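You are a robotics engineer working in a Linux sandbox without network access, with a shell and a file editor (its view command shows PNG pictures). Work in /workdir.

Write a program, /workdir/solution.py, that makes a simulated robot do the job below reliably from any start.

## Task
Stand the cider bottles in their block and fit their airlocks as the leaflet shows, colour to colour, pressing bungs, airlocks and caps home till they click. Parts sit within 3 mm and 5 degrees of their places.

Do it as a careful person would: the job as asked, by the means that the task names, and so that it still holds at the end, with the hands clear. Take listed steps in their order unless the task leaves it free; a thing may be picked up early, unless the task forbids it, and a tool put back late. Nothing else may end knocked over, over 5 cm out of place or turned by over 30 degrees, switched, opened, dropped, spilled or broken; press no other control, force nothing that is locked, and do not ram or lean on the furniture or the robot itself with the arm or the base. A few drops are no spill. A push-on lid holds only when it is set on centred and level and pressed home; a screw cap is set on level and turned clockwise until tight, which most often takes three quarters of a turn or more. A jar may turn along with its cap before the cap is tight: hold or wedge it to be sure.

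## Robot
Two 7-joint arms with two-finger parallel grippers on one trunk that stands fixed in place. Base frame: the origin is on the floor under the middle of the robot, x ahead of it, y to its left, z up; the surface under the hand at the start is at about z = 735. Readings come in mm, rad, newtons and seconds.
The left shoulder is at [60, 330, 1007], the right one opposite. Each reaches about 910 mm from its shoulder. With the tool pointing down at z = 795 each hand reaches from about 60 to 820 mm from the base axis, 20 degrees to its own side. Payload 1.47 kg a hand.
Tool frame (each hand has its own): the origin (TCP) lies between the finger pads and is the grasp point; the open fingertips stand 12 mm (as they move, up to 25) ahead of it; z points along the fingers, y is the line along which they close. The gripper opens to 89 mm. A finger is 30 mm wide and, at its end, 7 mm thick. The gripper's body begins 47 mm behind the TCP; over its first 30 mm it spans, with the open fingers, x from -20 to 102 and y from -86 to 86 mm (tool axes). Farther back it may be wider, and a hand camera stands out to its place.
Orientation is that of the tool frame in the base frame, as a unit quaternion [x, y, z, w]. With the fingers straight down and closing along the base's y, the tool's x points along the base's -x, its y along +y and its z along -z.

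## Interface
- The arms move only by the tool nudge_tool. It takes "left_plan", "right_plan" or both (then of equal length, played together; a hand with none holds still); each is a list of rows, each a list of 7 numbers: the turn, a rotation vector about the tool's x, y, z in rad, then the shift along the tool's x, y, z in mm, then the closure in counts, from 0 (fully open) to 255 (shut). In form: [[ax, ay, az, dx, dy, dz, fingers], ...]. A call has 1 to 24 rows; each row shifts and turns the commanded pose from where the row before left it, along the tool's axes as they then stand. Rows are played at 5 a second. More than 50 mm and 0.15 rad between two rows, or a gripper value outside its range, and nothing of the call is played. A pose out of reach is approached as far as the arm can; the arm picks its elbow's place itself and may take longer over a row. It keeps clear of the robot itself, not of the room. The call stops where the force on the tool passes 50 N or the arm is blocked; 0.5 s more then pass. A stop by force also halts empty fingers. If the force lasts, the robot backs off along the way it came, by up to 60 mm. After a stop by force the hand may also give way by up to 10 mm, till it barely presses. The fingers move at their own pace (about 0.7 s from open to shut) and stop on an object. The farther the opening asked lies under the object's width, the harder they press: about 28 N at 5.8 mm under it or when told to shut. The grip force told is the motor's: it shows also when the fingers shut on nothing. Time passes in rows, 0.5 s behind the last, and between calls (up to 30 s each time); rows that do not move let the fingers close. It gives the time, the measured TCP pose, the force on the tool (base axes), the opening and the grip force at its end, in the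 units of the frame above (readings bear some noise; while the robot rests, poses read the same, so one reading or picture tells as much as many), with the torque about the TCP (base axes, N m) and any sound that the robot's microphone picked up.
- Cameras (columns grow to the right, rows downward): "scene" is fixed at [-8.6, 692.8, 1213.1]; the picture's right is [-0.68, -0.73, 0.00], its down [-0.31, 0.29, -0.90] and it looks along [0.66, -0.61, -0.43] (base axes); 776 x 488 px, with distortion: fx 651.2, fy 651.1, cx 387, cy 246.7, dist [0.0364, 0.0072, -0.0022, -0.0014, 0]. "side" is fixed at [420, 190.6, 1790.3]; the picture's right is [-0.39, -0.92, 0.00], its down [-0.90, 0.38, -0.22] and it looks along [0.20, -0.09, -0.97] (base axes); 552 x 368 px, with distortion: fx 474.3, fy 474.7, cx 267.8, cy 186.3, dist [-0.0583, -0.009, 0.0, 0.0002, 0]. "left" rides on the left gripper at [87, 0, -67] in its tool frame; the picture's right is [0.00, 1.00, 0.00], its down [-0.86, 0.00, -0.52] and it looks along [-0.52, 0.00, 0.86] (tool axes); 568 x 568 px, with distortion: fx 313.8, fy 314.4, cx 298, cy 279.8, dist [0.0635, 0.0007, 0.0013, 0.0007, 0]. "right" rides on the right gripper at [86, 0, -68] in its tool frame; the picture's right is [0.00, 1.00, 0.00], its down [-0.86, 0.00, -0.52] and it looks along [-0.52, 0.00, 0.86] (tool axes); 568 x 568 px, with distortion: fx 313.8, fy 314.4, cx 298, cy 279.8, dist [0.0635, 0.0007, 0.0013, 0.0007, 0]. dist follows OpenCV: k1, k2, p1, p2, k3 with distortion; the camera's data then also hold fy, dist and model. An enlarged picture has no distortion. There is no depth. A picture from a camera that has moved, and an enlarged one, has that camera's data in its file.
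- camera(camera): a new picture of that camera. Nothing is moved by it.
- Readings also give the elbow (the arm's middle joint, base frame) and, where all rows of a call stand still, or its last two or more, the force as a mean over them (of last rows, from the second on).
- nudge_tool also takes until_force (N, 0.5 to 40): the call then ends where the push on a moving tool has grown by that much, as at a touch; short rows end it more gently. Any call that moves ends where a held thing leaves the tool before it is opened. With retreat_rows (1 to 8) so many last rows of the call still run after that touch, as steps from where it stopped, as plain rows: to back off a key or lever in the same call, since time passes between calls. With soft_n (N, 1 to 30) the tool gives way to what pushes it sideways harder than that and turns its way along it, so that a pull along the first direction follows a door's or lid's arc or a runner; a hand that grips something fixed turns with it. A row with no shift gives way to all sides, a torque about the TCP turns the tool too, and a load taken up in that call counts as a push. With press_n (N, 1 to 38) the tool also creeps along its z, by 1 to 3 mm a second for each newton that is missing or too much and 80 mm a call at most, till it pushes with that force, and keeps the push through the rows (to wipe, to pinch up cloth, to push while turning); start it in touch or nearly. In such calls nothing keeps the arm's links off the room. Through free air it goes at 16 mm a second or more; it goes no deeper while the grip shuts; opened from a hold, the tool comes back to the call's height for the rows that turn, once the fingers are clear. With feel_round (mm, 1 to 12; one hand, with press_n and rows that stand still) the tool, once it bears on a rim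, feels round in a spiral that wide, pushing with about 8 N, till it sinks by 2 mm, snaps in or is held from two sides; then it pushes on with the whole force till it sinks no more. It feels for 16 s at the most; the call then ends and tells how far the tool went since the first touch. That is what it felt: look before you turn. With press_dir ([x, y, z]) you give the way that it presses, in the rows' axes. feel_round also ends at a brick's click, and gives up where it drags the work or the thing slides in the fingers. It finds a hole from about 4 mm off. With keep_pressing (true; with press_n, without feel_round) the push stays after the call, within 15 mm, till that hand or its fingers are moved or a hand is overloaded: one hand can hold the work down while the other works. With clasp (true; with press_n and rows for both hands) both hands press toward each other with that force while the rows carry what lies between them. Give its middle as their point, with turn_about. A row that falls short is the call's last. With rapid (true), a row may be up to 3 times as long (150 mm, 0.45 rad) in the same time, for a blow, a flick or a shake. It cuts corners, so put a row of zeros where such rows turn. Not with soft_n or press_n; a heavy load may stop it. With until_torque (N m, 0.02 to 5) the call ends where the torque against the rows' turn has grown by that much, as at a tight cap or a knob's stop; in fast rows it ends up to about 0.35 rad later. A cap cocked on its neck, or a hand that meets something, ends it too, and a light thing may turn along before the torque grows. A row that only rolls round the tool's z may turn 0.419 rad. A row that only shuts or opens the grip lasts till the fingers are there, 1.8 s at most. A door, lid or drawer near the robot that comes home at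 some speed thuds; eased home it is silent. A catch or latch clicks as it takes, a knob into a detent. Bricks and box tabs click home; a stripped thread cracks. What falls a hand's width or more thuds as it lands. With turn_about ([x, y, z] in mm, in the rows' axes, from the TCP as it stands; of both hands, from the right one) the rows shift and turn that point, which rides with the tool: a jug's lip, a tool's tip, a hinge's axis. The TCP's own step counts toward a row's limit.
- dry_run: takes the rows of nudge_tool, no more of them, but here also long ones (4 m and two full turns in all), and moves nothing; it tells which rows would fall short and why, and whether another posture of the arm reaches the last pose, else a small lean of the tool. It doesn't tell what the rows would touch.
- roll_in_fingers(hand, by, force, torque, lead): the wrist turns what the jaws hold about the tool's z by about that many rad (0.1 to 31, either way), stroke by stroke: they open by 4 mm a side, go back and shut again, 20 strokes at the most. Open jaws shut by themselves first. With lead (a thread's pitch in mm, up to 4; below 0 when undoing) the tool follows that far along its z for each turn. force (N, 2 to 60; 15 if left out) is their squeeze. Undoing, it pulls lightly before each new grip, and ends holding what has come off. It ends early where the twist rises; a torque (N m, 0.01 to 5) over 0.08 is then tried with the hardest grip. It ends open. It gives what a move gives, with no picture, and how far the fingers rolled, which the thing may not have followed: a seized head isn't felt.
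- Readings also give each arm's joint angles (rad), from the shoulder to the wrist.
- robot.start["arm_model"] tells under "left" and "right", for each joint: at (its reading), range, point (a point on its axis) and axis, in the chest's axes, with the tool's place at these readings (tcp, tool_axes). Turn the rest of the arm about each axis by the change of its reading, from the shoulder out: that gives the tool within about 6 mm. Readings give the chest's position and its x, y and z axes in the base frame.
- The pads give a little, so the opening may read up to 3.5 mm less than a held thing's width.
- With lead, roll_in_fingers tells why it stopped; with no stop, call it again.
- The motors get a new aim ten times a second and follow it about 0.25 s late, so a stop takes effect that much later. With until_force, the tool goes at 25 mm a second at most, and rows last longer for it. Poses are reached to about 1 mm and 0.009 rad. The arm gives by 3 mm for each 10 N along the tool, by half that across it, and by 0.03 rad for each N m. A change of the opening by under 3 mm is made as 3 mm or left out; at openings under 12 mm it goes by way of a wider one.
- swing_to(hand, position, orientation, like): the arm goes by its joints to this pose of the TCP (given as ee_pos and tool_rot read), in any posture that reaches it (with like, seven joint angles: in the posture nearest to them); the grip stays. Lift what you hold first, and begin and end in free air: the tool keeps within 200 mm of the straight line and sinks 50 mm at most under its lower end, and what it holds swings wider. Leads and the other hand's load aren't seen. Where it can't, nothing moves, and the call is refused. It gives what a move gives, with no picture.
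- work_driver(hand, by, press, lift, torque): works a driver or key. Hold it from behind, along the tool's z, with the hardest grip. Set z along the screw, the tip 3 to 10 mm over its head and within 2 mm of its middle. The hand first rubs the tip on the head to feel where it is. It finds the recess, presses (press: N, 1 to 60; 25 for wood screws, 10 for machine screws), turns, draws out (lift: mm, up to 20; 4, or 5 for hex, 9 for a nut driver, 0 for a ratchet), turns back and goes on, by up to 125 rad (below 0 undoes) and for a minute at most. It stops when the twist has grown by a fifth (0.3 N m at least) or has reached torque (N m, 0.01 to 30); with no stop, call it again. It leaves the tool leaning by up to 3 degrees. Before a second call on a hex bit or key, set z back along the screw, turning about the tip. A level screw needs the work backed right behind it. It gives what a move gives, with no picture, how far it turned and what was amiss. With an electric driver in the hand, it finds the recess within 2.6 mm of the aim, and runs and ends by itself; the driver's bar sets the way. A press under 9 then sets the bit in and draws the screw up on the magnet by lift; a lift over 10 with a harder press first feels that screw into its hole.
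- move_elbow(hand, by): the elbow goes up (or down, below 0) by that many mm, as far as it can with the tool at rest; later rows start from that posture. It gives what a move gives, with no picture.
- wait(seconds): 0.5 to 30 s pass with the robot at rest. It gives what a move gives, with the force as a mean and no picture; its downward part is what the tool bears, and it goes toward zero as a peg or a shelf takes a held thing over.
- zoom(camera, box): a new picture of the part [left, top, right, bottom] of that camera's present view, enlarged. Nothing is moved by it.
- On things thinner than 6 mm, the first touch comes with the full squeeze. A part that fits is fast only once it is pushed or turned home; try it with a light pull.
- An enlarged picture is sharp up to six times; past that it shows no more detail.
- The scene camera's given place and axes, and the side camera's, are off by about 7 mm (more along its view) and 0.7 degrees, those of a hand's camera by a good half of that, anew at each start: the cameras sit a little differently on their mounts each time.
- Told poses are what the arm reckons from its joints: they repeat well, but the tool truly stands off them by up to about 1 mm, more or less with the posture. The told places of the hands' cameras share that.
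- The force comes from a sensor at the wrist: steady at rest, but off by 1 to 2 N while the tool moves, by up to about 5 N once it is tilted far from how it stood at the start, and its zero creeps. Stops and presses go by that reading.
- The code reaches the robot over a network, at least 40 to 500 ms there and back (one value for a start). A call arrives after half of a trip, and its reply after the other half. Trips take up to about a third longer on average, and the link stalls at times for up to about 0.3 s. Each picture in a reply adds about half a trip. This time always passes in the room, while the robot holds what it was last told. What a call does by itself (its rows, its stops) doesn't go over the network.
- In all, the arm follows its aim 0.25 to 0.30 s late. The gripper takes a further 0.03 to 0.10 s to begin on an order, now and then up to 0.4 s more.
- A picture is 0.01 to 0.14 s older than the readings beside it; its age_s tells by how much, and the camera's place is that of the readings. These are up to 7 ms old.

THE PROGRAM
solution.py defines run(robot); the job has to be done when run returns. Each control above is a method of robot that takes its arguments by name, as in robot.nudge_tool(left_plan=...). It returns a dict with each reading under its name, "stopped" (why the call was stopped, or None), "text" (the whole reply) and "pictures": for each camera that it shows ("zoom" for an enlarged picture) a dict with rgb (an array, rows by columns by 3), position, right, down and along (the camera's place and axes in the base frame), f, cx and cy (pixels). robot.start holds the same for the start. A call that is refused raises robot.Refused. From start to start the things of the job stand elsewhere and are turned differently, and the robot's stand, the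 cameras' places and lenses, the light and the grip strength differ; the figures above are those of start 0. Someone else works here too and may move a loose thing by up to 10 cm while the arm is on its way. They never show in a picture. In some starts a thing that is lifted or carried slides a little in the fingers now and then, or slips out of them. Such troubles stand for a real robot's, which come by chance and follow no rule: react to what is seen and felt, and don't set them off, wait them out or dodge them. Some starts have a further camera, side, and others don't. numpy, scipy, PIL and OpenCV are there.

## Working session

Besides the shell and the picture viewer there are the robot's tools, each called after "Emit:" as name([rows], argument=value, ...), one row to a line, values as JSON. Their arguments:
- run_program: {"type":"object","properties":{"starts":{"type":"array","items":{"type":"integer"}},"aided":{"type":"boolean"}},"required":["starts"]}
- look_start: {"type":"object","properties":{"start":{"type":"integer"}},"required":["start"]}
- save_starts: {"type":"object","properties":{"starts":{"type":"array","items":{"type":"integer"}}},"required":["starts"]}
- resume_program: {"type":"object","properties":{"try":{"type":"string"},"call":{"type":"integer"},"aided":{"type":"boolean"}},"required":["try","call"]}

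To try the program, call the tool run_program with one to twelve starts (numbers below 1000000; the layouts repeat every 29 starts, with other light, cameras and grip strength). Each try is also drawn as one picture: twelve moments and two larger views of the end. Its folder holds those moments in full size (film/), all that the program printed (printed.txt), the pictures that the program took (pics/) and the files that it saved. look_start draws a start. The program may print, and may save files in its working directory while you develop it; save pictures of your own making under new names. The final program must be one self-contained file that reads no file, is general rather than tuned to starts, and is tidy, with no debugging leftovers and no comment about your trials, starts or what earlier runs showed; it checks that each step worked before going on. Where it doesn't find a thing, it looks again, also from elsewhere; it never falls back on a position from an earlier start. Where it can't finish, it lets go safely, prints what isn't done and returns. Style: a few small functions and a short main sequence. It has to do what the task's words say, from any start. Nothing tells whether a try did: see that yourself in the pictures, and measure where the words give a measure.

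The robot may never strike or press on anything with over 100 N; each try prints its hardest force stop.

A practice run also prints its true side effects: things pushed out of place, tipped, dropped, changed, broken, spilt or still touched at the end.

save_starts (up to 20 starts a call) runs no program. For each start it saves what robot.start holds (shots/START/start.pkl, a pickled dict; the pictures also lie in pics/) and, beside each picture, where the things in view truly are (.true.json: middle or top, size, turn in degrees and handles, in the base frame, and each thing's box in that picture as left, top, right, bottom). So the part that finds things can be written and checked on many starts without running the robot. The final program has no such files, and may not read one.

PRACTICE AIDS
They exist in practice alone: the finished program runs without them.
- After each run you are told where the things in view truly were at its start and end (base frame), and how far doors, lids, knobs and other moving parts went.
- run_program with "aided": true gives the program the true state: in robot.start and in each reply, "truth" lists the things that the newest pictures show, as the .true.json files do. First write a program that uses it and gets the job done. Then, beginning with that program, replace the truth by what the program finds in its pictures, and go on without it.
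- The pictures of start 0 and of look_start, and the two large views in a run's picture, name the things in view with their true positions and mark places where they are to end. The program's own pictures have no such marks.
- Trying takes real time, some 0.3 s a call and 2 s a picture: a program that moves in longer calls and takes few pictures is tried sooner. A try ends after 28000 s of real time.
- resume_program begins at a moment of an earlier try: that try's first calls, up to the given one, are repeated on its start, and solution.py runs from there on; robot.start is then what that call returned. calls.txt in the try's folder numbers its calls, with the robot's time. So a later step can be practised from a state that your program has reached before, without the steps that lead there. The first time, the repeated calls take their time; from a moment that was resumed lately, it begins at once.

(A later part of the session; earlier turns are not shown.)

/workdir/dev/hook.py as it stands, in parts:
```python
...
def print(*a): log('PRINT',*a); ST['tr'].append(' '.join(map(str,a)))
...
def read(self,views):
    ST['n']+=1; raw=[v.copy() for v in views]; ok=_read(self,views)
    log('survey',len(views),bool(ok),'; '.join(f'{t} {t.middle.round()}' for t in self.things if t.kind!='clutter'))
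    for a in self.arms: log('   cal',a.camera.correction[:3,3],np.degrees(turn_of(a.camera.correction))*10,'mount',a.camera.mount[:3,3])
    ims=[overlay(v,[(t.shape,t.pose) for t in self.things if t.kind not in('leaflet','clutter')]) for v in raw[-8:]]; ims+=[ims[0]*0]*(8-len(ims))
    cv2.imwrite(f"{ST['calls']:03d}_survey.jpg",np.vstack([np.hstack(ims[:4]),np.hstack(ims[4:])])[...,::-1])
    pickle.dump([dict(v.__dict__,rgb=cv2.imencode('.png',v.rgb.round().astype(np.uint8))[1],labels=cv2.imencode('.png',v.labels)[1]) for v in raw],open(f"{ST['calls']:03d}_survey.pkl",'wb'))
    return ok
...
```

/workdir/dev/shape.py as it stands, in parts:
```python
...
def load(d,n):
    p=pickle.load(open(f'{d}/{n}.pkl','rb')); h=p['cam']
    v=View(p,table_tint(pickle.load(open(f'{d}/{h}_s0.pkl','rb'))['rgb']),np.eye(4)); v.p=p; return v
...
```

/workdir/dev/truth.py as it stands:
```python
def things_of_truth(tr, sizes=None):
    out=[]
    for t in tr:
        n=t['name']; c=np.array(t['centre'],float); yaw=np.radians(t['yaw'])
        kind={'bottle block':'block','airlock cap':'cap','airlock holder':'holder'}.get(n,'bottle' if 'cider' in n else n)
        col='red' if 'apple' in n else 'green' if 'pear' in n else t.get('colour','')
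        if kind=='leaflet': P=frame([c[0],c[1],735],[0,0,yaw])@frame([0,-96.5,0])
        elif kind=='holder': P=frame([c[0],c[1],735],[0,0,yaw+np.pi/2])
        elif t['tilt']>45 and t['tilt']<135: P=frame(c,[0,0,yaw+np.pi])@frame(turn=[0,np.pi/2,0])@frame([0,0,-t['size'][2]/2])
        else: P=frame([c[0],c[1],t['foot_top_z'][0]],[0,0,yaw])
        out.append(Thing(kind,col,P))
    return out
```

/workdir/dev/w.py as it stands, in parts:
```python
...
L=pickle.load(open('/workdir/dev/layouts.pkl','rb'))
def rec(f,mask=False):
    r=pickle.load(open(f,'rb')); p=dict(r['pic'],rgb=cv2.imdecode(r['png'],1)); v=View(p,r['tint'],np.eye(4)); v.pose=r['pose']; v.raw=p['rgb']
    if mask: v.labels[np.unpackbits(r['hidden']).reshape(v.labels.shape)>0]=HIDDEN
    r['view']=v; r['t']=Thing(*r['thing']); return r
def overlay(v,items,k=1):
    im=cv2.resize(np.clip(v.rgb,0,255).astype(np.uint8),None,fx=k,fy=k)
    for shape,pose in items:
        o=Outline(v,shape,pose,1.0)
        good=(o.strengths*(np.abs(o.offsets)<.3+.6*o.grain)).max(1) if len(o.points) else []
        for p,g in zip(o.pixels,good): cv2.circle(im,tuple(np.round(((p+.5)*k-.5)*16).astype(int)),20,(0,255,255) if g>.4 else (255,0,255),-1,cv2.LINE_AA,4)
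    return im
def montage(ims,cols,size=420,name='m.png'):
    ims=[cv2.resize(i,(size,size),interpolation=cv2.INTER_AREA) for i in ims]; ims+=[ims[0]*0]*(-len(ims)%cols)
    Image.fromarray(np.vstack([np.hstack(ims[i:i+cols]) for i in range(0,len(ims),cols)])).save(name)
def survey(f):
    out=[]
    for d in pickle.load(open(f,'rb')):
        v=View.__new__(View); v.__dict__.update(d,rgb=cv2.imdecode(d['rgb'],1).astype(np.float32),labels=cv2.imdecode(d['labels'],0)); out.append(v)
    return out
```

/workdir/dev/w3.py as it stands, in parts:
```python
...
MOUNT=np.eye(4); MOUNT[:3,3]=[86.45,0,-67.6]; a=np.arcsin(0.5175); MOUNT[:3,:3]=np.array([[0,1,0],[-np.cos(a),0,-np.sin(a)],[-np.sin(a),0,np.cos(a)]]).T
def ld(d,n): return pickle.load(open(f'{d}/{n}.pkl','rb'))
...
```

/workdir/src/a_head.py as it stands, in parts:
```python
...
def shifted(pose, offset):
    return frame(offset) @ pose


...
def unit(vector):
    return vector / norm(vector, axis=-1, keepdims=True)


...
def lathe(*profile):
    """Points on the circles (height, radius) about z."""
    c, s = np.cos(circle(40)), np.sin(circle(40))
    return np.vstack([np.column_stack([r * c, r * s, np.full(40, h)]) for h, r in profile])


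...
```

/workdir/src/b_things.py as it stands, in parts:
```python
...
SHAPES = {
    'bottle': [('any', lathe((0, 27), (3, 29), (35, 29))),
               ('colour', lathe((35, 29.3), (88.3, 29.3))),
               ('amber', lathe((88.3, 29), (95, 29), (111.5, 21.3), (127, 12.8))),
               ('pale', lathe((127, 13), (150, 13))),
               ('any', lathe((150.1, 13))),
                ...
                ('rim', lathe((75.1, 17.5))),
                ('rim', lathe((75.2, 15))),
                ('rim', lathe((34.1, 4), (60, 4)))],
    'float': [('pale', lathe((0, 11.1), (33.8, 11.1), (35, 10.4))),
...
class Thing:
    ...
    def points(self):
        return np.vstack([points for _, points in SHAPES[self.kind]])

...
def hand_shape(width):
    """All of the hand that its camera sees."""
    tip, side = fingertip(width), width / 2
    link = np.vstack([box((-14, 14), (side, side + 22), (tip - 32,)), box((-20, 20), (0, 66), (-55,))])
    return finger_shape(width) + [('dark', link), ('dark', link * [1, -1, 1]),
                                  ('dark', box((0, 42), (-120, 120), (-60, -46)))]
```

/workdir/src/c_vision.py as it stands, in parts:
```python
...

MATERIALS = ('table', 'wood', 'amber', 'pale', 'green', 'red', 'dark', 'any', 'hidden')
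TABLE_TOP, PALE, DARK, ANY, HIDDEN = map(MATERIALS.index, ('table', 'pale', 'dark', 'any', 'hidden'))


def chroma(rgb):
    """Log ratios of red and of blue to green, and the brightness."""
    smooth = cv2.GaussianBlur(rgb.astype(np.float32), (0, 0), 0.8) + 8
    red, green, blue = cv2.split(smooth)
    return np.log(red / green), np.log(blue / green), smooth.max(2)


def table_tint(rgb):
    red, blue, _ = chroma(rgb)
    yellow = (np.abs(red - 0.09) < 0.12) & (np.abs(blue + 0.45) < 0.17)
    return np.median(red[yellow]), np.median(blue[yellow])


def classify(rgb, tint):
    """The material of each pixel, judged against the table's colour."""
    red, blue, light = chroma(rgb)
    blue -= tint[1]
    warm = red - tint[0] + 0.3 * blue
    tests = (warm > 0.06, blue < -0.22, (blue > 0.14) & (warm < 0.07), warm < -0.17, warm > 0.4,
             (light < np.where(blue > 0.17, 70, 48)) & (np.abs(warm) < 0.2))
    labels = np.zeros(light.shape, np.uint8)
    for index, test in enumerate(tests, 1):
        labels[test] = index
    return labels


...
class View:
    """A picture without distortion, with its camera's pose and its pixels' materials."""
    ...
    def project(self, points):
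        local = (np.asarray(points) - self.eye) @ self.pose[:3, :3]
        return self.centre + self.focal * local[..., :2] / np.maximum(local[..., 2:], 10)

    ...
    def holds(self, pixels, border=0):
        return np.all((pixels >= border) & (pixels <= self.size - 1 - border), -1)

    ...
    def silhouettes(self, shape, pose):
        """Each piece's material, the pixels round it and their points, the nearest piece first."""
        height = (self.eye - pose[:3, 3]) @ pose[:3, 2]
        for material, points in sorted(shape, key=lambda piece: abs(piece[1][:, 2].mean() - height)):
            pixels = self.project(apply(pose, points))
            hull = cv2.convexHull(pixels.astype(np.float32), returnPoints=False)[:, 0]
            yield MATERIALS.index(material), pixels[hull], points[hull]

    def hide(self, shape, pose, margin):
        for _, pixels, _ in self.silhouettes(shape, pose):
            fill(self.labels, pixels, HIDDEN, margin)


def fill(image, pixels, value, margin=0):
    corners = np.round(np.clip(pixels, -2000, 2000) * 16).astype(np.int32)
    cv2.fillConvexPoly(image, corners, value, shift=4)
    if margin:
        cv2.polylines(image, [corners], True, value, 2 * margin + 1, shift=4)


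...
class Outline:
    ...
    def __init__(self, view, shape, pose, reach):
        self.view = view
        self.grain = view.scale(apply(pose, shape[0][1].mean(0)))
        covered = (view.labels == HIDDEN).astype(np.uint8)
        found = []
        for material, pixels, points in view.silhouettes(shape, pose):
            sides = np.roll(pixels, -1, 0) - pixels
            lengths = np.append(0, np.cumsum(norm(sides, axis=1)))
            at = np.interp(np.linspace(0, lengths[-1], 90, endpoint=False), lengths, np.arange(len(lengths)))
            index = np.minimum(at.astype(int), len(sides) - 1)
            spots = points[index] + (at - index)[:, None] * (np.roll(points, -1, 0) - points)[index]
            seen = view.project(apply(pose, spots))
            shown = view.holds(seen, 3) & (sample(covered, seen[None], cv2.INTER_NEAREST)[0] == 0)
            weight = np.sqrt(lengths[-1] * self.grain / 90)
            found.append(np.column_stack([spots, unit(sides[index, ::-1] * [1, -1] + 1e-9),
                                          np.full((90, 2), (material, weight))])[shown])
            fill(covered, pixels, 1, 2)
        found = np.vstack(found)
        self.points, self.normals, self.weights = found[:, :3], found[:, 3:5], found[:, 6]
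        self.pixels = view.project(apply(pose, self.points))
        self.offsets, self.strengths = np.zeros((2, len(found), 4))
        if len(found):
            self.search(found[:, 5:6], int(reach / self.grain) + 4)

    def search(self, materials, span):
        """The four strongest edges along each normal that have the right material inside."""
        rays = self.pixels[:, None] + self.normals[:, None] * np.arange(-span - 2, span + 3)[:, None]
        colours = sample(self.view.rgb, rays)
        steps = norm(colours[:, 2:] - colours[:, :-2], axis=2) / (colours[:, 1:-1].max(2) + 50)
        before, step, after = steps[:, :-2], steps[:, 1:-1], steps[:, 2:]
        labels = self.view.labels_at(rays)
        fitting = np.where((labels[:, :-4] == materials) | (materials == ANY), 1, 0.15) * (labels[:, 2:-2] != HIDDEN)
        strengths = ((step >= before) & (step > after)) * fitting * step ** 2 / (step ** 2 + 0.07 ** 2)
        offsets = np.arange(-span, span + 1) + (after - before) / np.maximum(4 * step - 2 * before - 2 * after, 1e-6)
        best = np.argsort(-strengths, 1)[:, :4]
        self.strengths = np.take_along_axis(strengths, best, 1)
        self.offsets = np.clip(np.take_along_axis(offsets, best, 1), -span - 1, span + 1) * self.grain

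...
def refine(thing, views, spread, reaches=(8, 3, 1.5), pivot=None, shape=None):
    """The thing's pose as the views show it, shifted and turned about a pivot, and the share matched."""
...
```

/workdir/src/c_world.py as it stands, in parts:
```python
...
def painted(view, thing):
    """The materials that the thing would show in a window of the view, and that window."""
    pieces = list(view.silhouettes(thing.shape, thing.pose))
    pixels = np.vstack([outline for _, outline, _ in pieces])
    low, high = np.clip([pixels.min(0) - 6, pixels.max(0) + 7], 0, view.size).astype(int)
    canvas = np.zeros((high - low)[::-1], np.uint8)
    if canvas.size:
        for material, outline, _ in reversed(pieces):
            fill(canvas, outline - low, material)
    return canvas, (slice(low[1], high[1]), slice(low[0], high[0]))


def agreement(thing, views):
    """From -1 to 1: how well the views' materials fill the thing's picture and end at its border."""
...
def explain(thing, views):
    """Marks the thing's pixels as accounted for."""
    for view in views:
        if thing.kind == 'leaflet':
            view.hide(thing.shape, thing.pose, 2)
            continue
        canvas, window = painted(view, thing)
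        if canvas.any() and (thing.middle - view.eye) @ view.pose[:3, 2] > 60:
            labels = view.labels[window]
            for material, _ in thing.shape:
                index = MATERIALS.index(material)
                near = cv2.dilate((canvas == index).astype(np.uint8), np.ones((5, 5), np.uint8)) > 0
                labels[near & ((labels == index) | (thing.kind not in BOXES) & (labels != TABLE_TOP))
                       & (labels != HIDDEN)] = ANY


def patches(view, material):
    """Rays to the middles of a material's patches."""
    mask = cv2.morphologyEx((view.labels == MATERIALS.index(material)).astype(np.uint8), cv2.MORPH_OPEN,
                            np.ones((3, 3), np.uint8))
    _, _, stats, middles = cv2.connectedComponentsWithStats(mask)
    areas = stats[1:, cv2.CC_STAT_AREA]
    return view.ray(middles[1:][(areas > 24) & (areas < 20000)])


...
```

View /workdir/m.png

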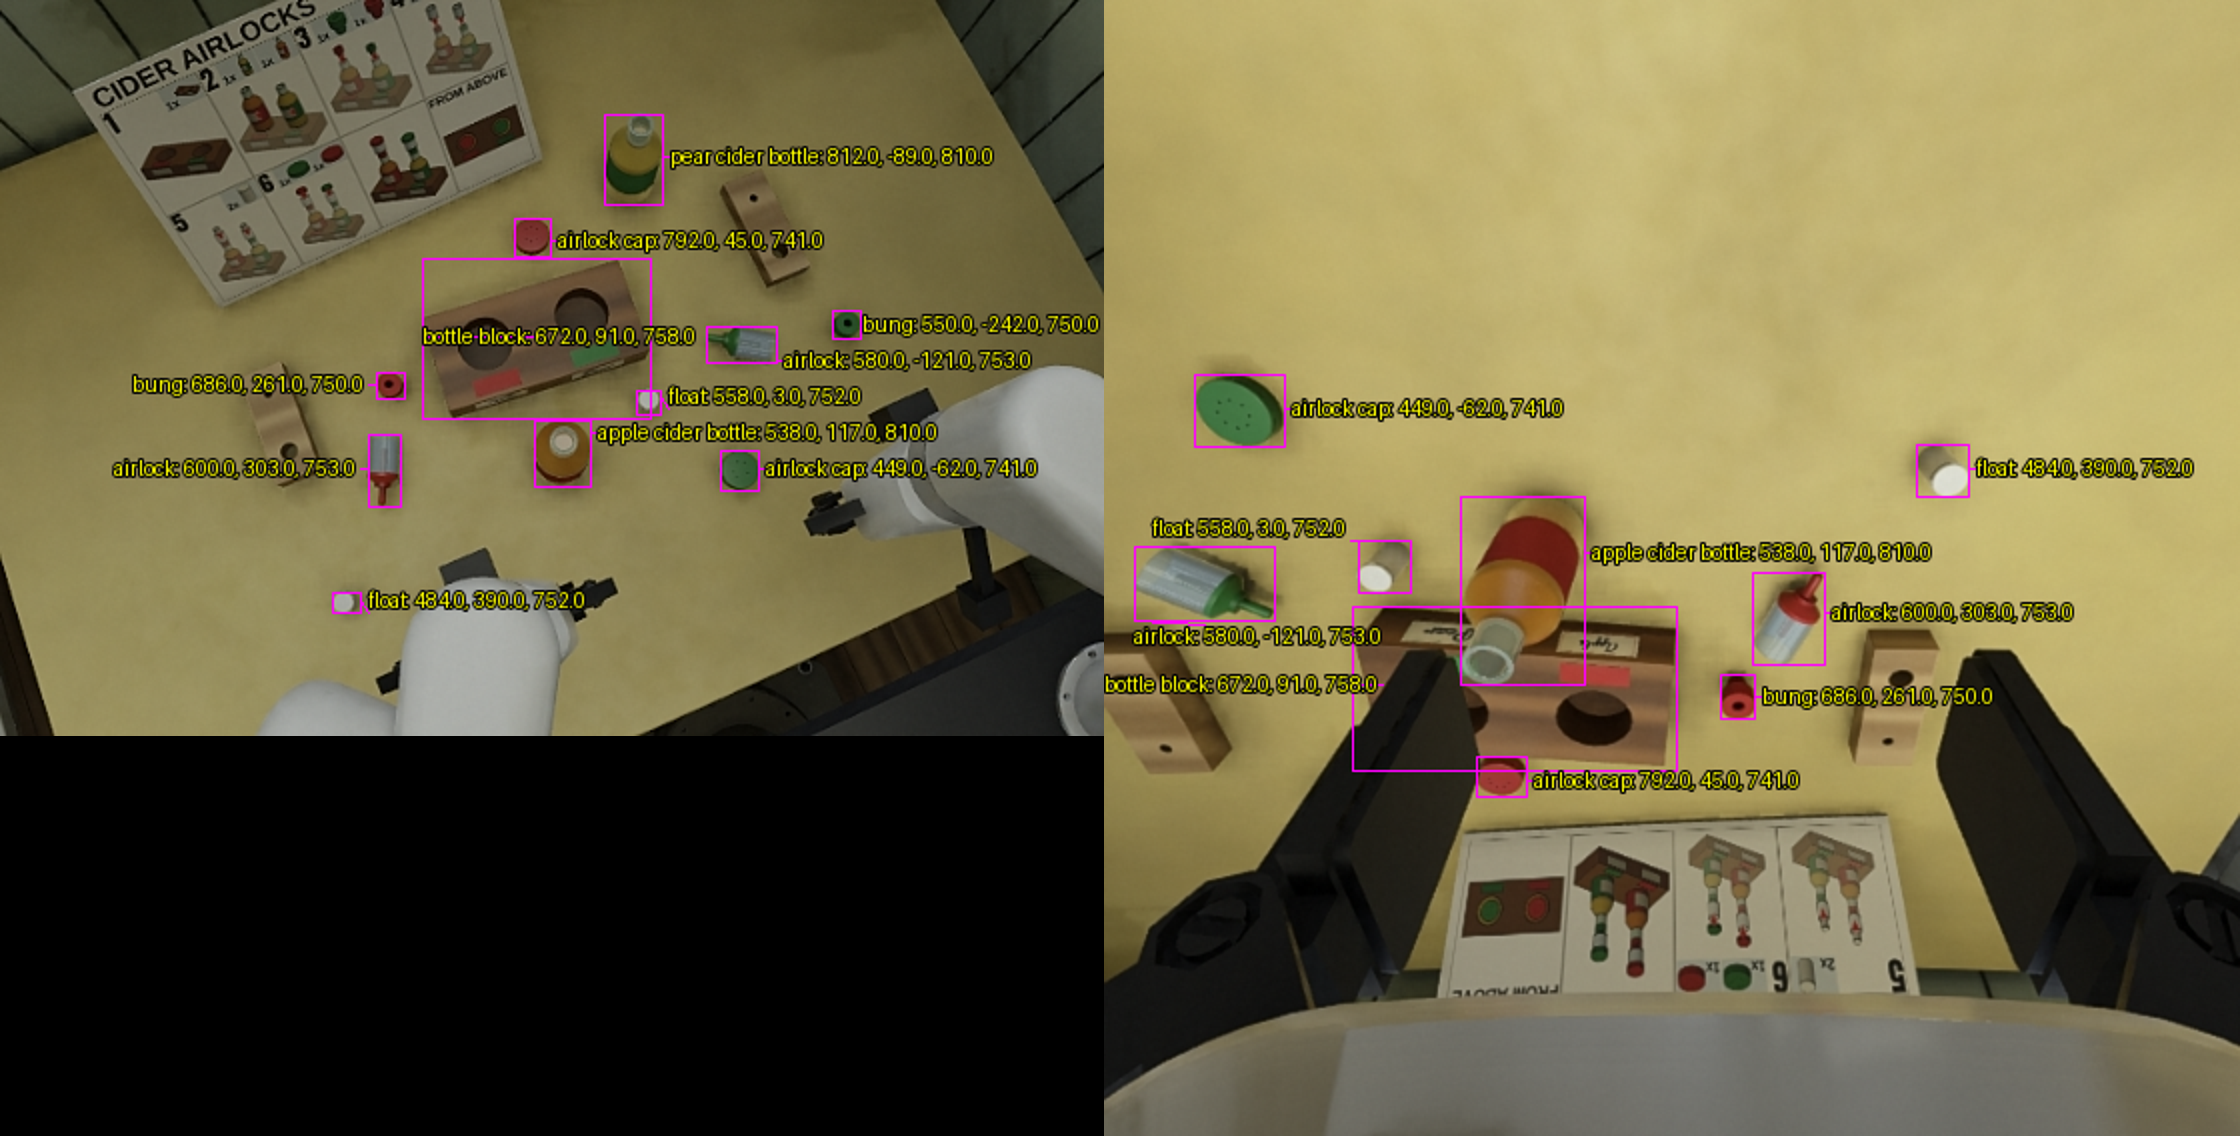

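```bash
cd /workdir; python3 - <<'E'
import re
p='src/c_vision.py'; s=open(p).read()
s=s.replace("""MATERIALS = ('table', 'wood', 'amber', 'pale', 'green', 'red', 'dark', 'any', 'hidden')
TABLE_TOP, PALE, DARK, ANY, HIDDEN = map(MATERIALS.index, ('table', 'pale', 'dark', 'any', 'hidden'))
""","""TABLE_TOP, WOOD, AMBER, PALE, GREEN, RED, DARK, ANY, HIDDEN = range(9)
LABELS = {'wood': WOOD, 'amber': AMBER, 'pale': PALE, 'green': GREEN, 'red': RED, 'dark': DARK, 'any': ANY,
          'glass': PALE, 'rim': ANY}
SEE_THROUGH = ('glass', 'rim')
""")
s=s.replace("yield MATERIALS.index(material), pixels[hull], points[hull]","yield material, pixels[hull], points[hull]")
s=s.replace("""            weight = np.sqrt(lengths[-1] * self.grain / 90)
            found.append(np.column_stack([spots, unit(sides[index, ::-1] * [1, -1] + 1e-9),
                                          np.full((90, 2), (material, weight))])[shown])
            fill(covered, pixels, 1, 2)
""","""            label, weight = ANY if material in SEE_THROUGH else LABELS[material], np.sqrt(lengths[-1] * self.grain / 90)
            found.append(np.column_stack([spots, unit(sides[index, ::-1] * [1, -1] + 1e-9),
                                          np.full((90, 2), (label, weight))])[shown])
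            if material not in SEE_THROUGH:
                fill(covered, pixels, 1, 2)
""")
s=s.replace("""        fitting = np.where((labels[:, :-4] == materials) | (materials == ANY), 1, 0.15) * (labels[:, 2:-2] != HIDDEN)
""","""        fitting = np.where((labels[:, :-4] == materials) | (materials == ANY), 1, 0.15)
        fitting *= (labels[:, 2:-2] != HIDDEN) & ((materials != DARK) | (labels[:, 4:] != DARK))
""")
open(p,'w').write(s)
p='src/c_world.py'; s=open(p).read()
s=s.replace("fill(canvas, outline - low, material)","fill(canvas, outline - low, LABELS[material])")
s=s.replace("index = MATERIALS.index(material)","index = LABELS[material]")
s=s.replace("view.labels == MATERIALS.index(material)","view.labels == LABELS[material]")
open(p,'w').write(s)
E
grep -n MATERIALS src/*.py dev/hook.py dev/w.py
cat > dev/w6.py <<'E'
exec(open('/workdir/dev/w.py').read())
# refit recorded close-ups with the present shapes
def tname(t): return {'bottle block':'block','airlock cap':'cap','airlock holder':'holder'}.get(t['name'],'bottle' if 'cider' in t['name'] else t['name'])
ims=[]
for n in sys.argv[2:]:
    f=glob.glob(f'runs/{sys.argv[1]}/{n}_*.pkl')[0]; grip='grip' in f
    r=rec(f,mask=not grip or 'bottle' in f); v=r['view']; t=r['t']
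    sp=r['spread']
    if grip: sp=(4,.6,4,.015,.09,.015)
    pose,share=refine(t,[v],sp,r['reaches'],r['pivot'])
    new=Thing(t.kind,t.colour,pose); tr=min([x for x in r['truth'] if tname(x)==t.kind],key=lambda x:norm(new.middle-x['centre']))
    print(os.path.basename(f),f"sh{share:.2f} ag{agreement(new,[v]):.2f} err{new.middle-tr['centre']} tilt{np.degrees(np.arccos(pose[2,2])):.1f}/{tr['tilt']}")
    ims.append(overlay(v,[(t.shape,pose)]))
montage(ims,4,425)
E
export OMP_NUM_THREADS=1; python3 dev/w6.py 013_start0 131 134 137 201 209 342 349 370 333 389 456 336
```

```text
131_loc_airlock.pkl sh0.35 ag0.58 err[-0.26  0.78 -0.6 ] tilt90.0/90
134_loc_airlock.pkl sh0.41 ag0.50 err[-0.26  0.27 -0.6 ] tilt90.0/90
137_grip_airlock.pkl sh0.58 ag0.86 err[-1.87  1.47 -2.66] tilt90.0/90
201_grip_airlock.pkl sh0.59 ag0.66 err[-0.17  1.54 -2.09] tilt88.5/89
209_grip_airlock.pkl sh0.62 ag-0.51 err[-0.2   0.16 -1.27] tilt6.3/7
342_grip_airlock.pkl sh0.69 ag-0.48 err[ 1.39  1.63 -1.35] tilt4.8/5
349_loc_airlock.pkl sh0.60 ag-0.13 err[ 0.11  2.43 -0.84] tilt0.0/0
370_grip_airlock.pkl sh0.64 ag0.94 err[ 1.27  2.94 -1.47] tilt0.2/0
333_loc_airlock.pkl sh0.33 ag0.56 err[1.94 1.37 0.4 ] tilt90.0/90
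389_loc_airlock.pkl sh0.53 ag-0.26 err[-0.42  1.38 -1.64] tilt0.0/0
456_loc_airlock.pkl sh0.57 ag-0.45 err[-0.49  0.99 -1.23] tilt0.1/0
336_grip_airlock.pkl sh0.56 ag0.63 err[-0.58  0.38 -0.81] tilt91.1/90
```

View /workdir/m.png

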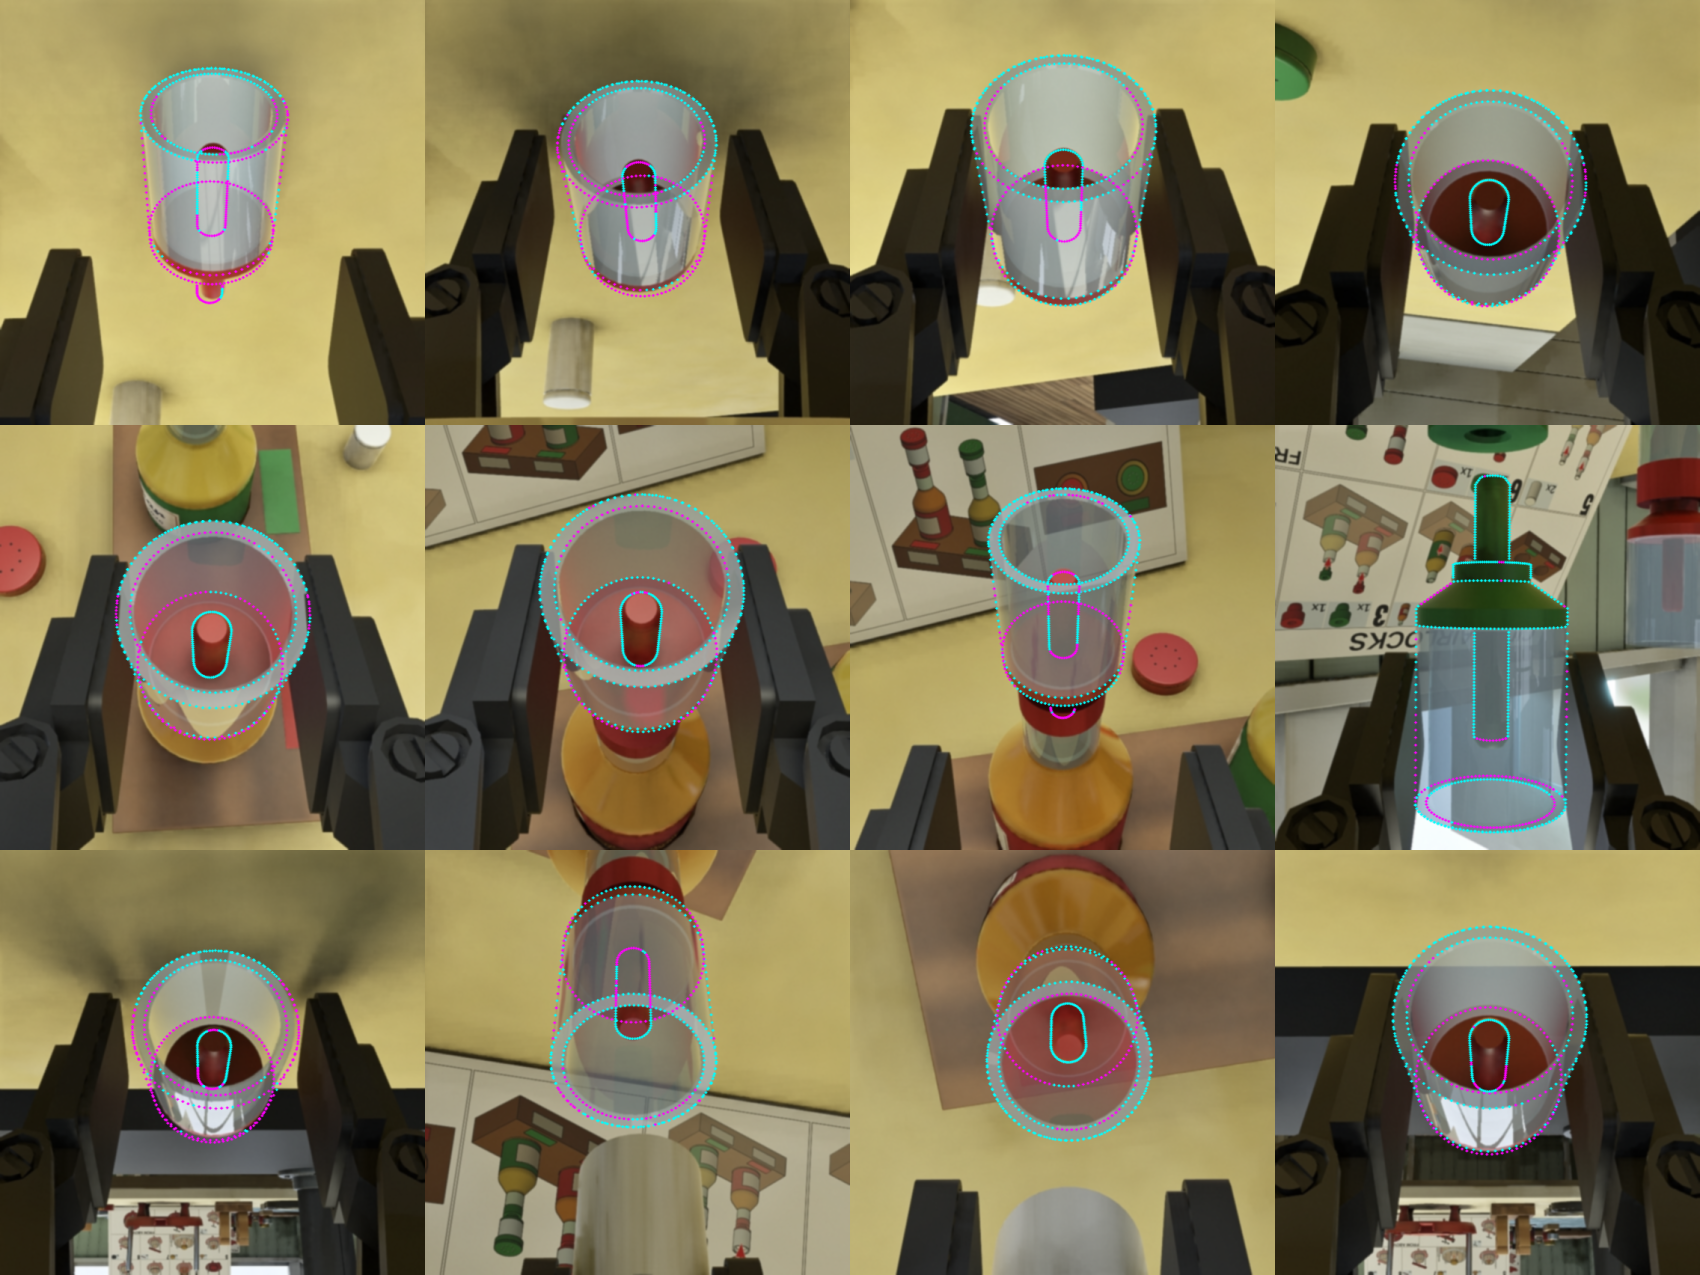

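```bash
cd /workdir; cat > dev/w7.py <<'E'
exec(open('/workdir/dev/w.py').read())
R=[rec(glob.glob(f'runs/013_start0/{n}_*.pkl')[0]) for n in '137 201 209 342 370 336 274 456 389 349 361'.split()]
base=SHAPES['airlock'][:4]
def sc(top=61,ri=15,floor=None,ro=17.5,rt=4):
    SHAPES['airlock']=base+[('rim',lathe((75.1,ro))),('rim',lathe((75.2,ri))),('rim',lathe((34.1,rt),(top,rt)))]+([('rim',lathe((34.2,floor)))] if floor else [])
    return np.mean([refine(Thing('airlock',r['t'].colour,r['result']),[r['view']],(4,2,4,.03,.09,.03),(6,3,1.5,1),r['pivot'])[1] for r in R])
for top in (60,61,62): print('top',top,round(sc(top=top),3))
for ri in (14.6,14.8,15,15.2): print('ri',ri,round(sc(ri=ri),3))
for fl in (14.8,15): print('floor',fl,round(sc(floor=fl),3))
E
export OMP_NUM_THREADS=1; python3 dev/w7.py
```

```text
top 60 0.606
top 61 0.608
top 62 0.6
ri 14.6 0.616
ri 14.8 0.608
ri 15 0.608
ri 15.2 0.593
floor 14.8 0.583
floor 15 0.586
```

```bash
cd /workdir; cat > dev/w8.py <<'E'
exec(open('/workdir/dev/w.py').read())
PAL=np.array([[200,190,90],[140,80,40],[255,160,0],[255,255,255],[0,200,0],[255,0,0],[0,0,0],[128,128,128],[0,0,160]],np.uint8)
vs=survey(sys.argv[1]); idx=[int(a) for a in sys.argv[2:]]
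ims=[np.clip(vs[i].rgb,0,255).astype(np.uint8) for i in idx]+[PAL[vs[i].labels] for i in idx]
montage(ims,len(idx),568)
E
export OMP_NUM_THREADS=1; python3 dev/w8.py runs/013_start0/420_survey.pkl 2 3 7; grep -E "^\[(420|439|171|245|264|521)\] survey" runs/013_start0/log.txt
```

```text
[171] survey 8 False block [672.  92. 758.]; red bottle [684. 146. 822.]; green bottle [673.  37. 823.]; red bung [684. 147. 896.]; green bung [674.  37. 896.]; leaflet [872. 208. 868.]; holder [ 694. -208.  748.]; holder [693. 390. 748.]; red airlock [ 356. -116.  752.]; green airlock [ 580. -119.  752.]; red cap [792.  47. 742.]; green cap [449. -60. 742.]; float [558.   5. 753.]
[245] survey 8 False block [672.  92. 758.]; red bottle [684. 146. 822.]; green bottle [673.  38. 823.]; red bung [684. 145. 896.]; green bung [674.  37. 896.]; leaflet [872. 208. 868.]; holder [ 693. -208.  748.]; holder [693. 390. 748.]; green airlock [ 580. -119.  752.]; red cap [791.  47. 742.]; green cap [449. -60. 742.]; float [353. 122. 746.]; float [558.   5. 753.]
[264] survey 16 False block [672.  92. 758.]; red bottle [684. 146. 822.]; green bottle [673.  37. 823.]; red bung [684. 145. 896.]; green bung [674.  37. 896.]; leaflet [872. 208. 868.]; holder [ 693. -208.  748.]; holder [693. 390. 748.]; red airlock [333. 120. 752.]; green airlock [ 580. -119.  752.]; red cap [791.  47. 742.]; green cap [449. -60. 742.]; float [558.   5. 753.]
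[420] survey 8 False block [672.  92. 758.]; red bottle [684. 146. 822.]; green bottle [673.  37. 823.]; red bung [685. 147. 896.]; green bung [673.  37. 896.]; red airlock [685. 147. 928.]; green airlock [674.  37. 927.]; leaflet [872. 208. 868.]; holder [ 693. -208.  748.]; holder [693. 390. 748.]; red cap [792.  46. 742.]; green cap [449. -60. 742.]; float [442.  59. 753.]
[439] survey 16 False block [672.  92. 758.]; red bottle [684. 146. 822.]; green bottle [673.  37. 823.]; red bung [685. 147. 896.]; green bung [673.  37. 896.]; red airlock [685. 148. 928.]; green airlock [674.  38. 927.]; leaflet [872. 208. 868.]; holder [ 693. -208.  748.]; holder [694. 391. 748.]; red cap [791.  47. 742.]; green cap [449. -60. 742.]; float [441.  59. 753.]
[521] survey 8 True block [672.  93. 758.]; red bottle [684. 146. 822.]; green bottle [673.  38. 823.]; red bung [685. 148. 896.]; green bung [673.  37. 896.]; red airlock [685. 148. 928.]; green airlock [674.  38. 927.]; leaflet [874. 208. 868.]; holder [ 693. -207.  748.]; holder [693. 389. 748.]; red cap [792.  47. 742.]; green cap [449. -60. 742.]; float [ 526. -127.  746.]; float [ 223. -499.  746.]
```

View /workdir/m.png

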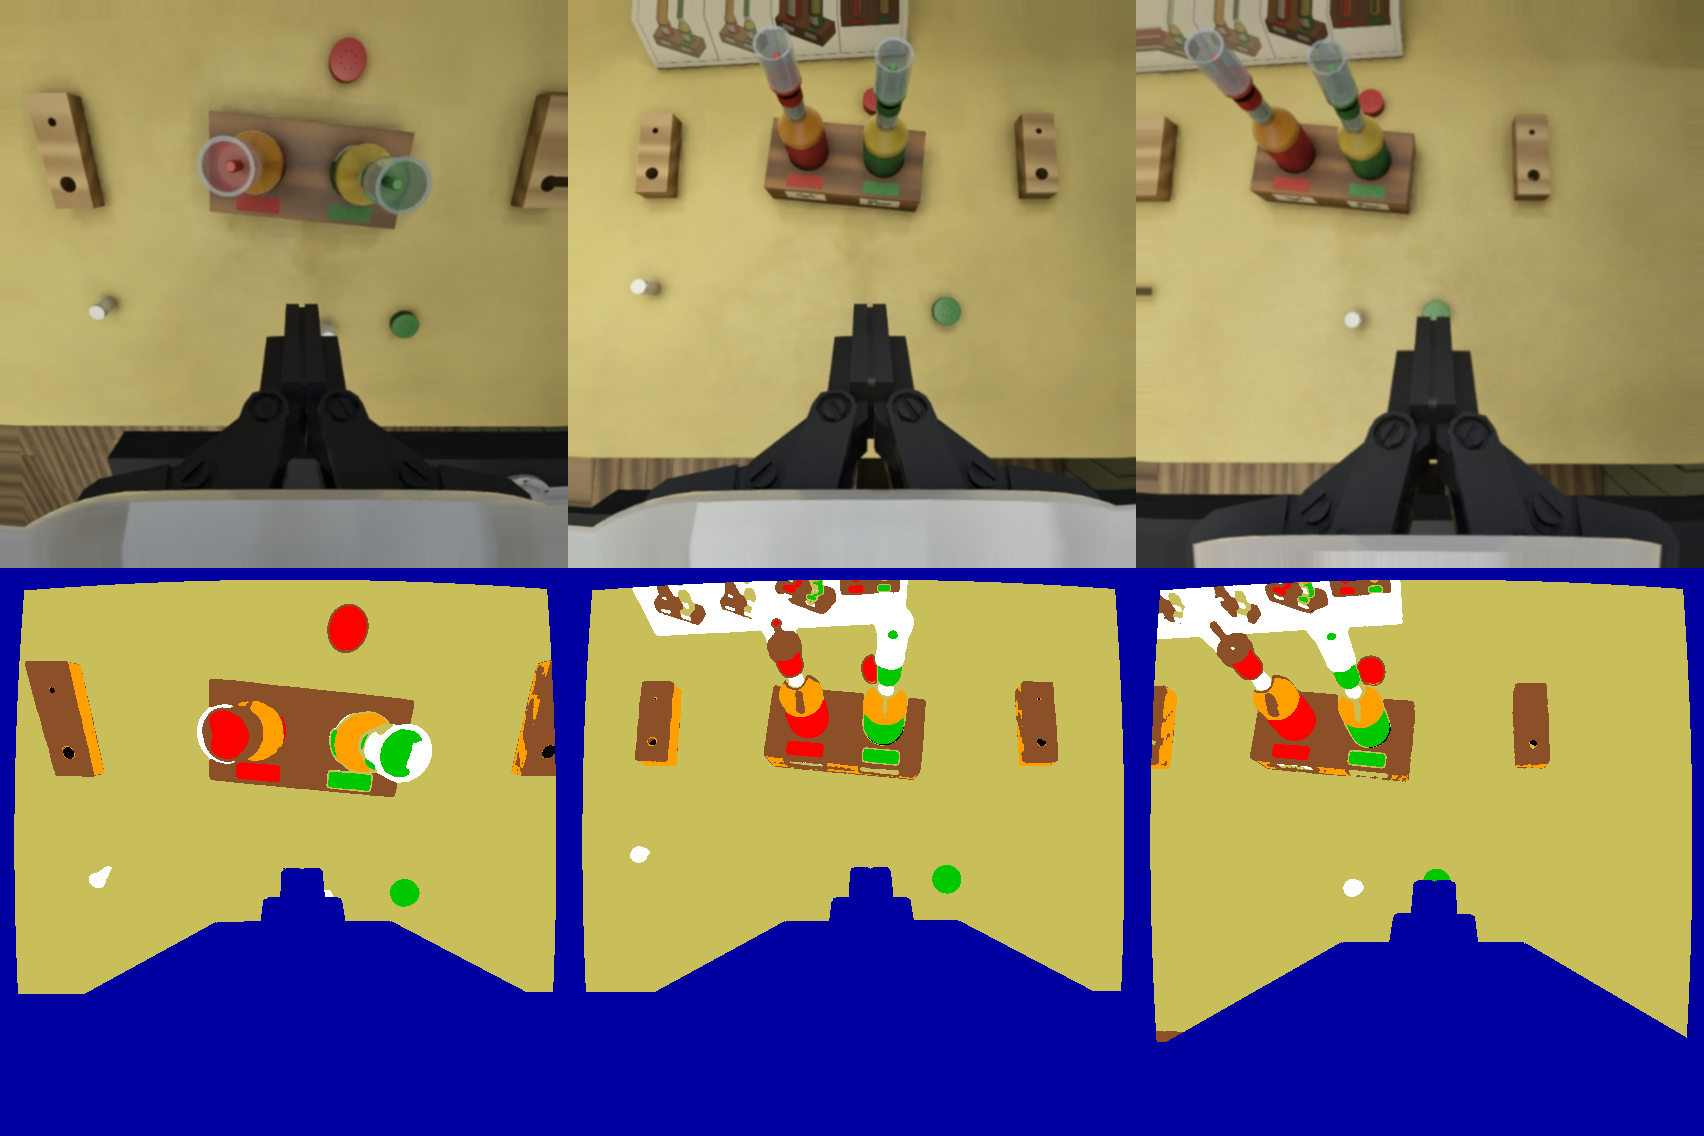

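```bash
cd /workdir; cat > dev/w9.py <<'E'
exec(open('/workdir/dev/w.py').read())
# colour statistics on float sides versus the table
def stats(views,floats,name):
    side=[];tab=[];ims=[]
    for v in views:
        rgb=v.rgb; tint=table_tint(np.clip(rgb,0,255).astype(np.uint8)); r,b,l=chroma(rgb); b=b-tint[1]
        for f in floats:
            if not v.holds(v.project(f.middle),20): continue
            c,w=painted(v,f); m=cv2.erode((c>0).astype(np.uint8),np.ones((3,3),np.uint8))>0
            m&=v.labels[w]==TABLE_TOP
            side+=list(b[w][m])
        t=cv2.erode((v.labels==TABLE_TOP).astype(np.uint8),np.ones((15,15),np.uint8))>0; tab+=list(b[t][::7])
    print(name,len(side),'side',np.percentile(side,[10,25,50,75,90]).round(3),'table',np.percentile(tab,[.1,1,50,99,99.9]).round(3))
T=things_of_truth(L[0]); 
stats(survey('runs/013_start0/031_survey.pkl'),[t for t in T if t.kind=='float'],'013')
stats(survey('runs/013_start0/171_survey.pkl'),[t for t in T if t.kind=='float'],'013')
exec(open('dev/w3.py').read().split("if __name__")[0].split('\n',1)[1])
cal=pickle.load(open('dev/cal2.pkl','rb'))
for s in (0,3,13,28):
    d=f'runs/006_start{s}'; T=things_of_truth(L[s]); vs=[]
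    for h in('left','right'):
        tint=table_tint(ld(d,h+'_s0')['rgb'])
        out=[View(pickle.load(open(f,'rb')),tint,cal[s,h,'s']) for f in sorted(glob.glob(f'{d}/{h}_s?.pkl'))]
        for v in out: v.hide(hand_shape(0),v.told@inv(MOUNT),2)
        vs+=out
    stats(vs,[t for t in T if t.kind=='float'],s)
E
export OMP_NUM_THREADS=1; python3 dev/w9.py
```

```text
013 574 side [0.05 0.09 0.12 0.15 0.17] table [-0.1  -0.08 -0.    0.07  0.09]
013 698 side [0.06 0.09 0.12 0.14 0.17] table [-0.1  -0.08 -0.    0.07  0.08]
0 350 side [0.06 0.09 0.12 0.14 0.15] table [-0.1  -0.07  0.    0.07  0.09]
3 358 side [0.01 0.04 0.09 0.12 0.13] table [-0.09 -0.07  0.    0.06  0.06]
13 177 side [0.06 0.09 0.12 0.13 0.14] table [-0.08 -0.06  0.    0.06  0.08]
28 58 side [0.08 0.09 0.12 0.13 0.14] table [-0.09 -0.07  0.    0.04  0.05]
```

```bash
cd /workdir; python3 - <<'E'
p='src/c_vision.py'; s=open(p).read()
s=s.replace('''    """The material of each pixel, judged against the table's colour."""''','''    """The material of each pixel, judged against the table's colour; between table and pale it is left open."""''')
s=s.replace("""    labels = np.zeros(light.shape, np.uint8)
    for index, test in enumerate(tests, 1):
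        labels[test] = index
""","""    labels = np.where(blue > 0.07, np.uint8(ANY), np.uint8(TABLE_TOP))
    for label, test in enumerate(tests, WOOD):
        labels[test] = label
""")
s=s.replace("""        fitting = np.where((labels[:, :-4] == materials) | (materials == ANY), 1, 0.15)
""","""        inside = labels[:, :-4]
        fitting = np.select([(inside == materials) | (materials == ANY), inside == ANY], [1, 0.5], 0.15)
""")
open(p,'w').write(s)
p='src/b_things.py'; s=open(p).read()
s=s.replace("""                ('rim', lathe((75.2, 15))),
                ('rim', lathe((34.1, 4), (60, 4)))],""","""                ('rim', lathe((75.2, 14.8))),
                ('rim', lathe((34.1, 4), (61, 4)))],""")
open(p,'w').write(s)
E
cat > dev/w10.py <<'E'
exec(open('/workdir/dev/w.py').read())
rng=np.random.default_rng(1)
for f in sorted(glob.glob(f'runs/{sys.argv[1]}/*_loc_*.pkl')):
    r=rec(f,mask=True); v=r['view']; t=r['t']; sp=list(r['spread']); sp[2]=max(sp[2],1)
    if t.kind=='block': continue
    def go(P):
        pose,sh=refine(Thing(t.kind,t.colour,P),[v],sp); return pose,sh,agreement(Thing(t.kind,t.colour,pose),[v])
    P,sh,ag=go(t.pose); out=[]
    for d in (6,10,14,20,30,45):
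        a=rng.uniform(0,7); Q,s2,a2=go(shifted(P,(d*np.cos(a),d*np.sin(a),0)))
        out.append('   ok     ' if norm((Q-P)[:3,3])<2 else f'{s2:.2f},{a2:5.2f}')
    print(os.path.basename(f)[:-4].ljust(16),f'{sh:.2f},{ag:5.2f} |',' | '.join(out))
E
export OMP_NUM_THREADS=1; python3 dev/w10.py 013_start0
```

```text
037_loc_bottle   0.48, 0.75 |    ok      | 0.17, 0.59 | 0.14, 0.40 | 0.11,-0.05 | 0.03,-0.33 | 0.03,-0.76
040_loc_bottle   0.44, 0.80 |    ok      |    ok      | 0.11,-0.20 | 0.12, 0.12 | 0.04,-0.26 | 0.09,-0.90
055_loc_bottle   0.32, 0.82 |    ok      | 0.12, 0.13 | 0.08, 0.24 | 0.05,-0.13 | 0.06,-0.18 | 0.01,-0.68
061_loc_bottle   0.34, 0.57 |    ok      | 0.11,-0.20 | 0.10,-0.22 | 0.06,-0.41 | 0.04,-0.30 | 0.02,-0.87
064_loc_bottle   0.42, 0.57 | 0.15, 0.37 | 0.08, 0.22 | 0.04, 0.03 | 0.07,-0.18 | 0.02,-0.32 | 0.02,-0.49
077_loc_bottle   0.37, 0.67 | 0.16, 0.46 | 0.11, 0.21 | 0.08, 0.07 | 0.06,-0.24 | 0.05,-0.27 | 0.05,-0.61
082_loc_bung     0.78, 0.96 |    ok      | 0.19, 0.33 | 0.13, 0.11 | 0.04,-0.66 | 0.07,-0.54 | 0.00,-0.60
085_loc_bung     0.75, 0.96 |    ok      | 0.14, 0.18 | 0.09,-0.26 | 0.15, 0.04 | 0.10,-0.15 | 0.00,-0.07
092_loc_bottle   0.40, 0.72 |    ok      | 0.13, 0.22 | 0.15, 0.29 | 0.11,-0.21 | 0.18,-0.02 | 0.03,-0.59
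102_loc_bung     0.67, 0.95 |    ok      | 0.11, 0.19 | 0.13, 0.17 | 0.10,-0.26 | 0.05,-0.84 | 0.04,-0.45
108_loc_bung     0.77, 0.98 |    ok      | 0.13,-0.05 | 0.15,-0.06 | 0.05,-0.44 | 0.02,-0.95 | 0.00,-1.00
111_loc_bung     0.80, 0.96 |    ok      | 0.17, 0.11 | 0.17, 0.15 | 0.16,-0.35 | 0.08,-0.29 | 0.00, 0.00
116_loc_bottle   0.42, 0.74 |    ok      |    ok      | 0.09, 0.27 | 0.06, 0.02 | 0.07,-0.09 | 0.06,-0.15
126_loc_bung     0.79, 0.97 |    ok      | 0.16, 0.18 | 0.16, 0.12 | 0.11,-0.11 | 0.11,-0.39 | 0.09,-0.10
131_loc_airlock  0.60, 0.78 |    ok      | 0.20, 0.30 | 0.14, 0.72 | 0.10,-0.40 | 0.17,-0.54 | 0.08,-0.87
134_loc_airlock  0.62, 0.81 |    ok      | 0.20, 0.46 | 0.36, 0.86 | 0.09, 0.17 | 0.13,-0.19 | 0.23,-0.87
141_loc_bung     0.00, 0.00 | 0.08,-0.18 | 0.00, 0.00 | 0.00, 0.00 | 0.12,-0.61 | 0.05,-0.39 | 0.00, 0.00
195_loc_airlock  0.58, 0.76 |    ok      |    ok      | 0.10,-0.15 | 0.10,-0.26 | 0.06,-0.35 | 0.15,-0.97
198_loc_airlock  0.62, 0.74 |    ok      | 0.32, 0.75 |    ok      | 0.11,-0.20 | 0.23,-0.97 | 0.08, 0.02
206_loc_bung     0.77, 0.25 |    ok      | 0.00, 0.00 | 0.00,-0.01 | 0.00,-0.01 | 0.10,-0.50 | 0.08,-0.70
214_loc_bung     0.00, 0.00 | 0.00,-0.01 | 0.00, 0.00 | 0.03,-0.21 | 0.00, 0.00 | 0.12,-0.54 | 0.00, 0.00
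268_loc_airlock  0.58, 0.71 |    ok      | 0.16,-0.06 | 0.14, 0.05 | 0.14,-0.15 | 0.11,-0.44 | 0.08,-0.82
271_loc_airlock  0.55, 0.85 |    ok      | 0.26, 0.32 | 0.14, 0.20 | 0.15, 0.15 | 0.14, 0.25 | 0.13,-0.03
277_loc_bung     0.81, 0.89 |    ok      | 0.18, 0.38 | 0.12, 0.08 | 0.18, 0.08 | 0.03,-0.91 | 0.00,-1.00
330_loc_airlock  0.58, 0.72 |    ok      | 0.21, 0.69 | 0.14, 0.03 | 0.11,-0.06 | 0.16,-0.28 | 0.03,-1.00
333_loc_airlock  0.55, 0.84 |    ok      |    ok      | 0.16, 0.52 | 0.12, 0.33 | 0.15, 0.13 | 0.04,-0.27
339_loc_bung     0.81, 0.68 |    ok      |    ok      | 0.22, 0.10 | 0.09,-0.10 | 0.00, 0.00 | 0.06,-0.94
349_loc_airlock  0.60,-0.10 |    ok      | 0.22,-0.32 | 0.15,-0.57 | 0.13,-0.65 | 0.21,-0.46 | 0.17, 0.33
355_loc_airlock  0.54, 0.96 |    ok      | 0.29, 0.69 | 0.22, 0.50 | 0.11,-0.42 | 0.09,-0.58 | 0.03,-0.98
358_loc_airlock  0.68, 0.96 |    ok      | 0.34, 0.38 | 0.11,-0.12 | 0.22,-0.03 | 0.09,-0.53 | 0.04,-0.98
367_loc_bung     0.88, 0.55 |    ok      |    ok      | 0.21, 0.07 | 0.17,-0.19 | 0.16,-0.18 | 0.13,-0.55
376_loc_airlock  0.54, 0.90 |    ok      | 0.28, 0.78 | 0.26, 0.81 | 0.23, 0.71 | 0.21, 0.36 | 0.24, 0.34
379_loc_float    0.48, 0.81 |    ok      |    ok      | 0.18, 0.69 | 0.13,-0.36 | 0.10,-0.59 | 0.01,-1.00
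382_loc_float    0.55, 0.76 |    ok      | 0.21, 0.59 | 0.19, 0.50 | 0.10,-0.54 | 0.07,-0.47 | 0.00,-1.00
389_loc_airlock  0.52,-0.23 |    ok      | 0.20,-0.21 | 0.15,-0.54 | 0.12,-0.66 | 0.19,-0.39 | 0.10,-1.00
445_loc_float    0.56, 0.89 |    ok      |    ok      | 0.02,-0.12 | 0.02,-0.66 | 0.02,-0.90 | 0.00,-0.91
448_loc_float    0.54, 0.64 |    ok      |    ok      | 0.18, 0.08 | 0.10,-0.43 | 0.06,-0.77 | 0.00,-0.64
456_loc_airlock  0.60,-0.44 |    ok      | 0.17,-0.44 | 0.12,-0.45 | 0.10,-0.39 | 0.07,-0.39 | 0.05,-0.65
494_loc_float    0.66, 0.94 |    ok      | 0.21, 0.41 | 0.17, 0.33 | 0.06,-0.86 | 0.05,-0.93 | 0.01,-0.98
497_loc_float    0.51, 0.72 |    ok      | 0.15, 0.06 | 0.14, 0.05 | 0.14,-0.46 | 0.07,-0.52 | 0.07,-0.61
549_loc_float    0.49, 0.80 |    ok      |    ok      | 0.18, 0.37 | 0.06,-0.94 | 0.01,-0.89 | 0.01,-0.50
552_loc_float    0.45, 0.50 |    ok      | 0.18, 0.06 | 0.10,-0.37 | 0.10,-0.86 | 0.06,-0.87 | 0.00, 0.00
559_loc_airlock  0.60,-0.44 |    ok      | 0.25,-0.50 | 0.13,-0.48 | 0.12,-0.42 | 0.13,-0.09 | 0.08,-0.14
```

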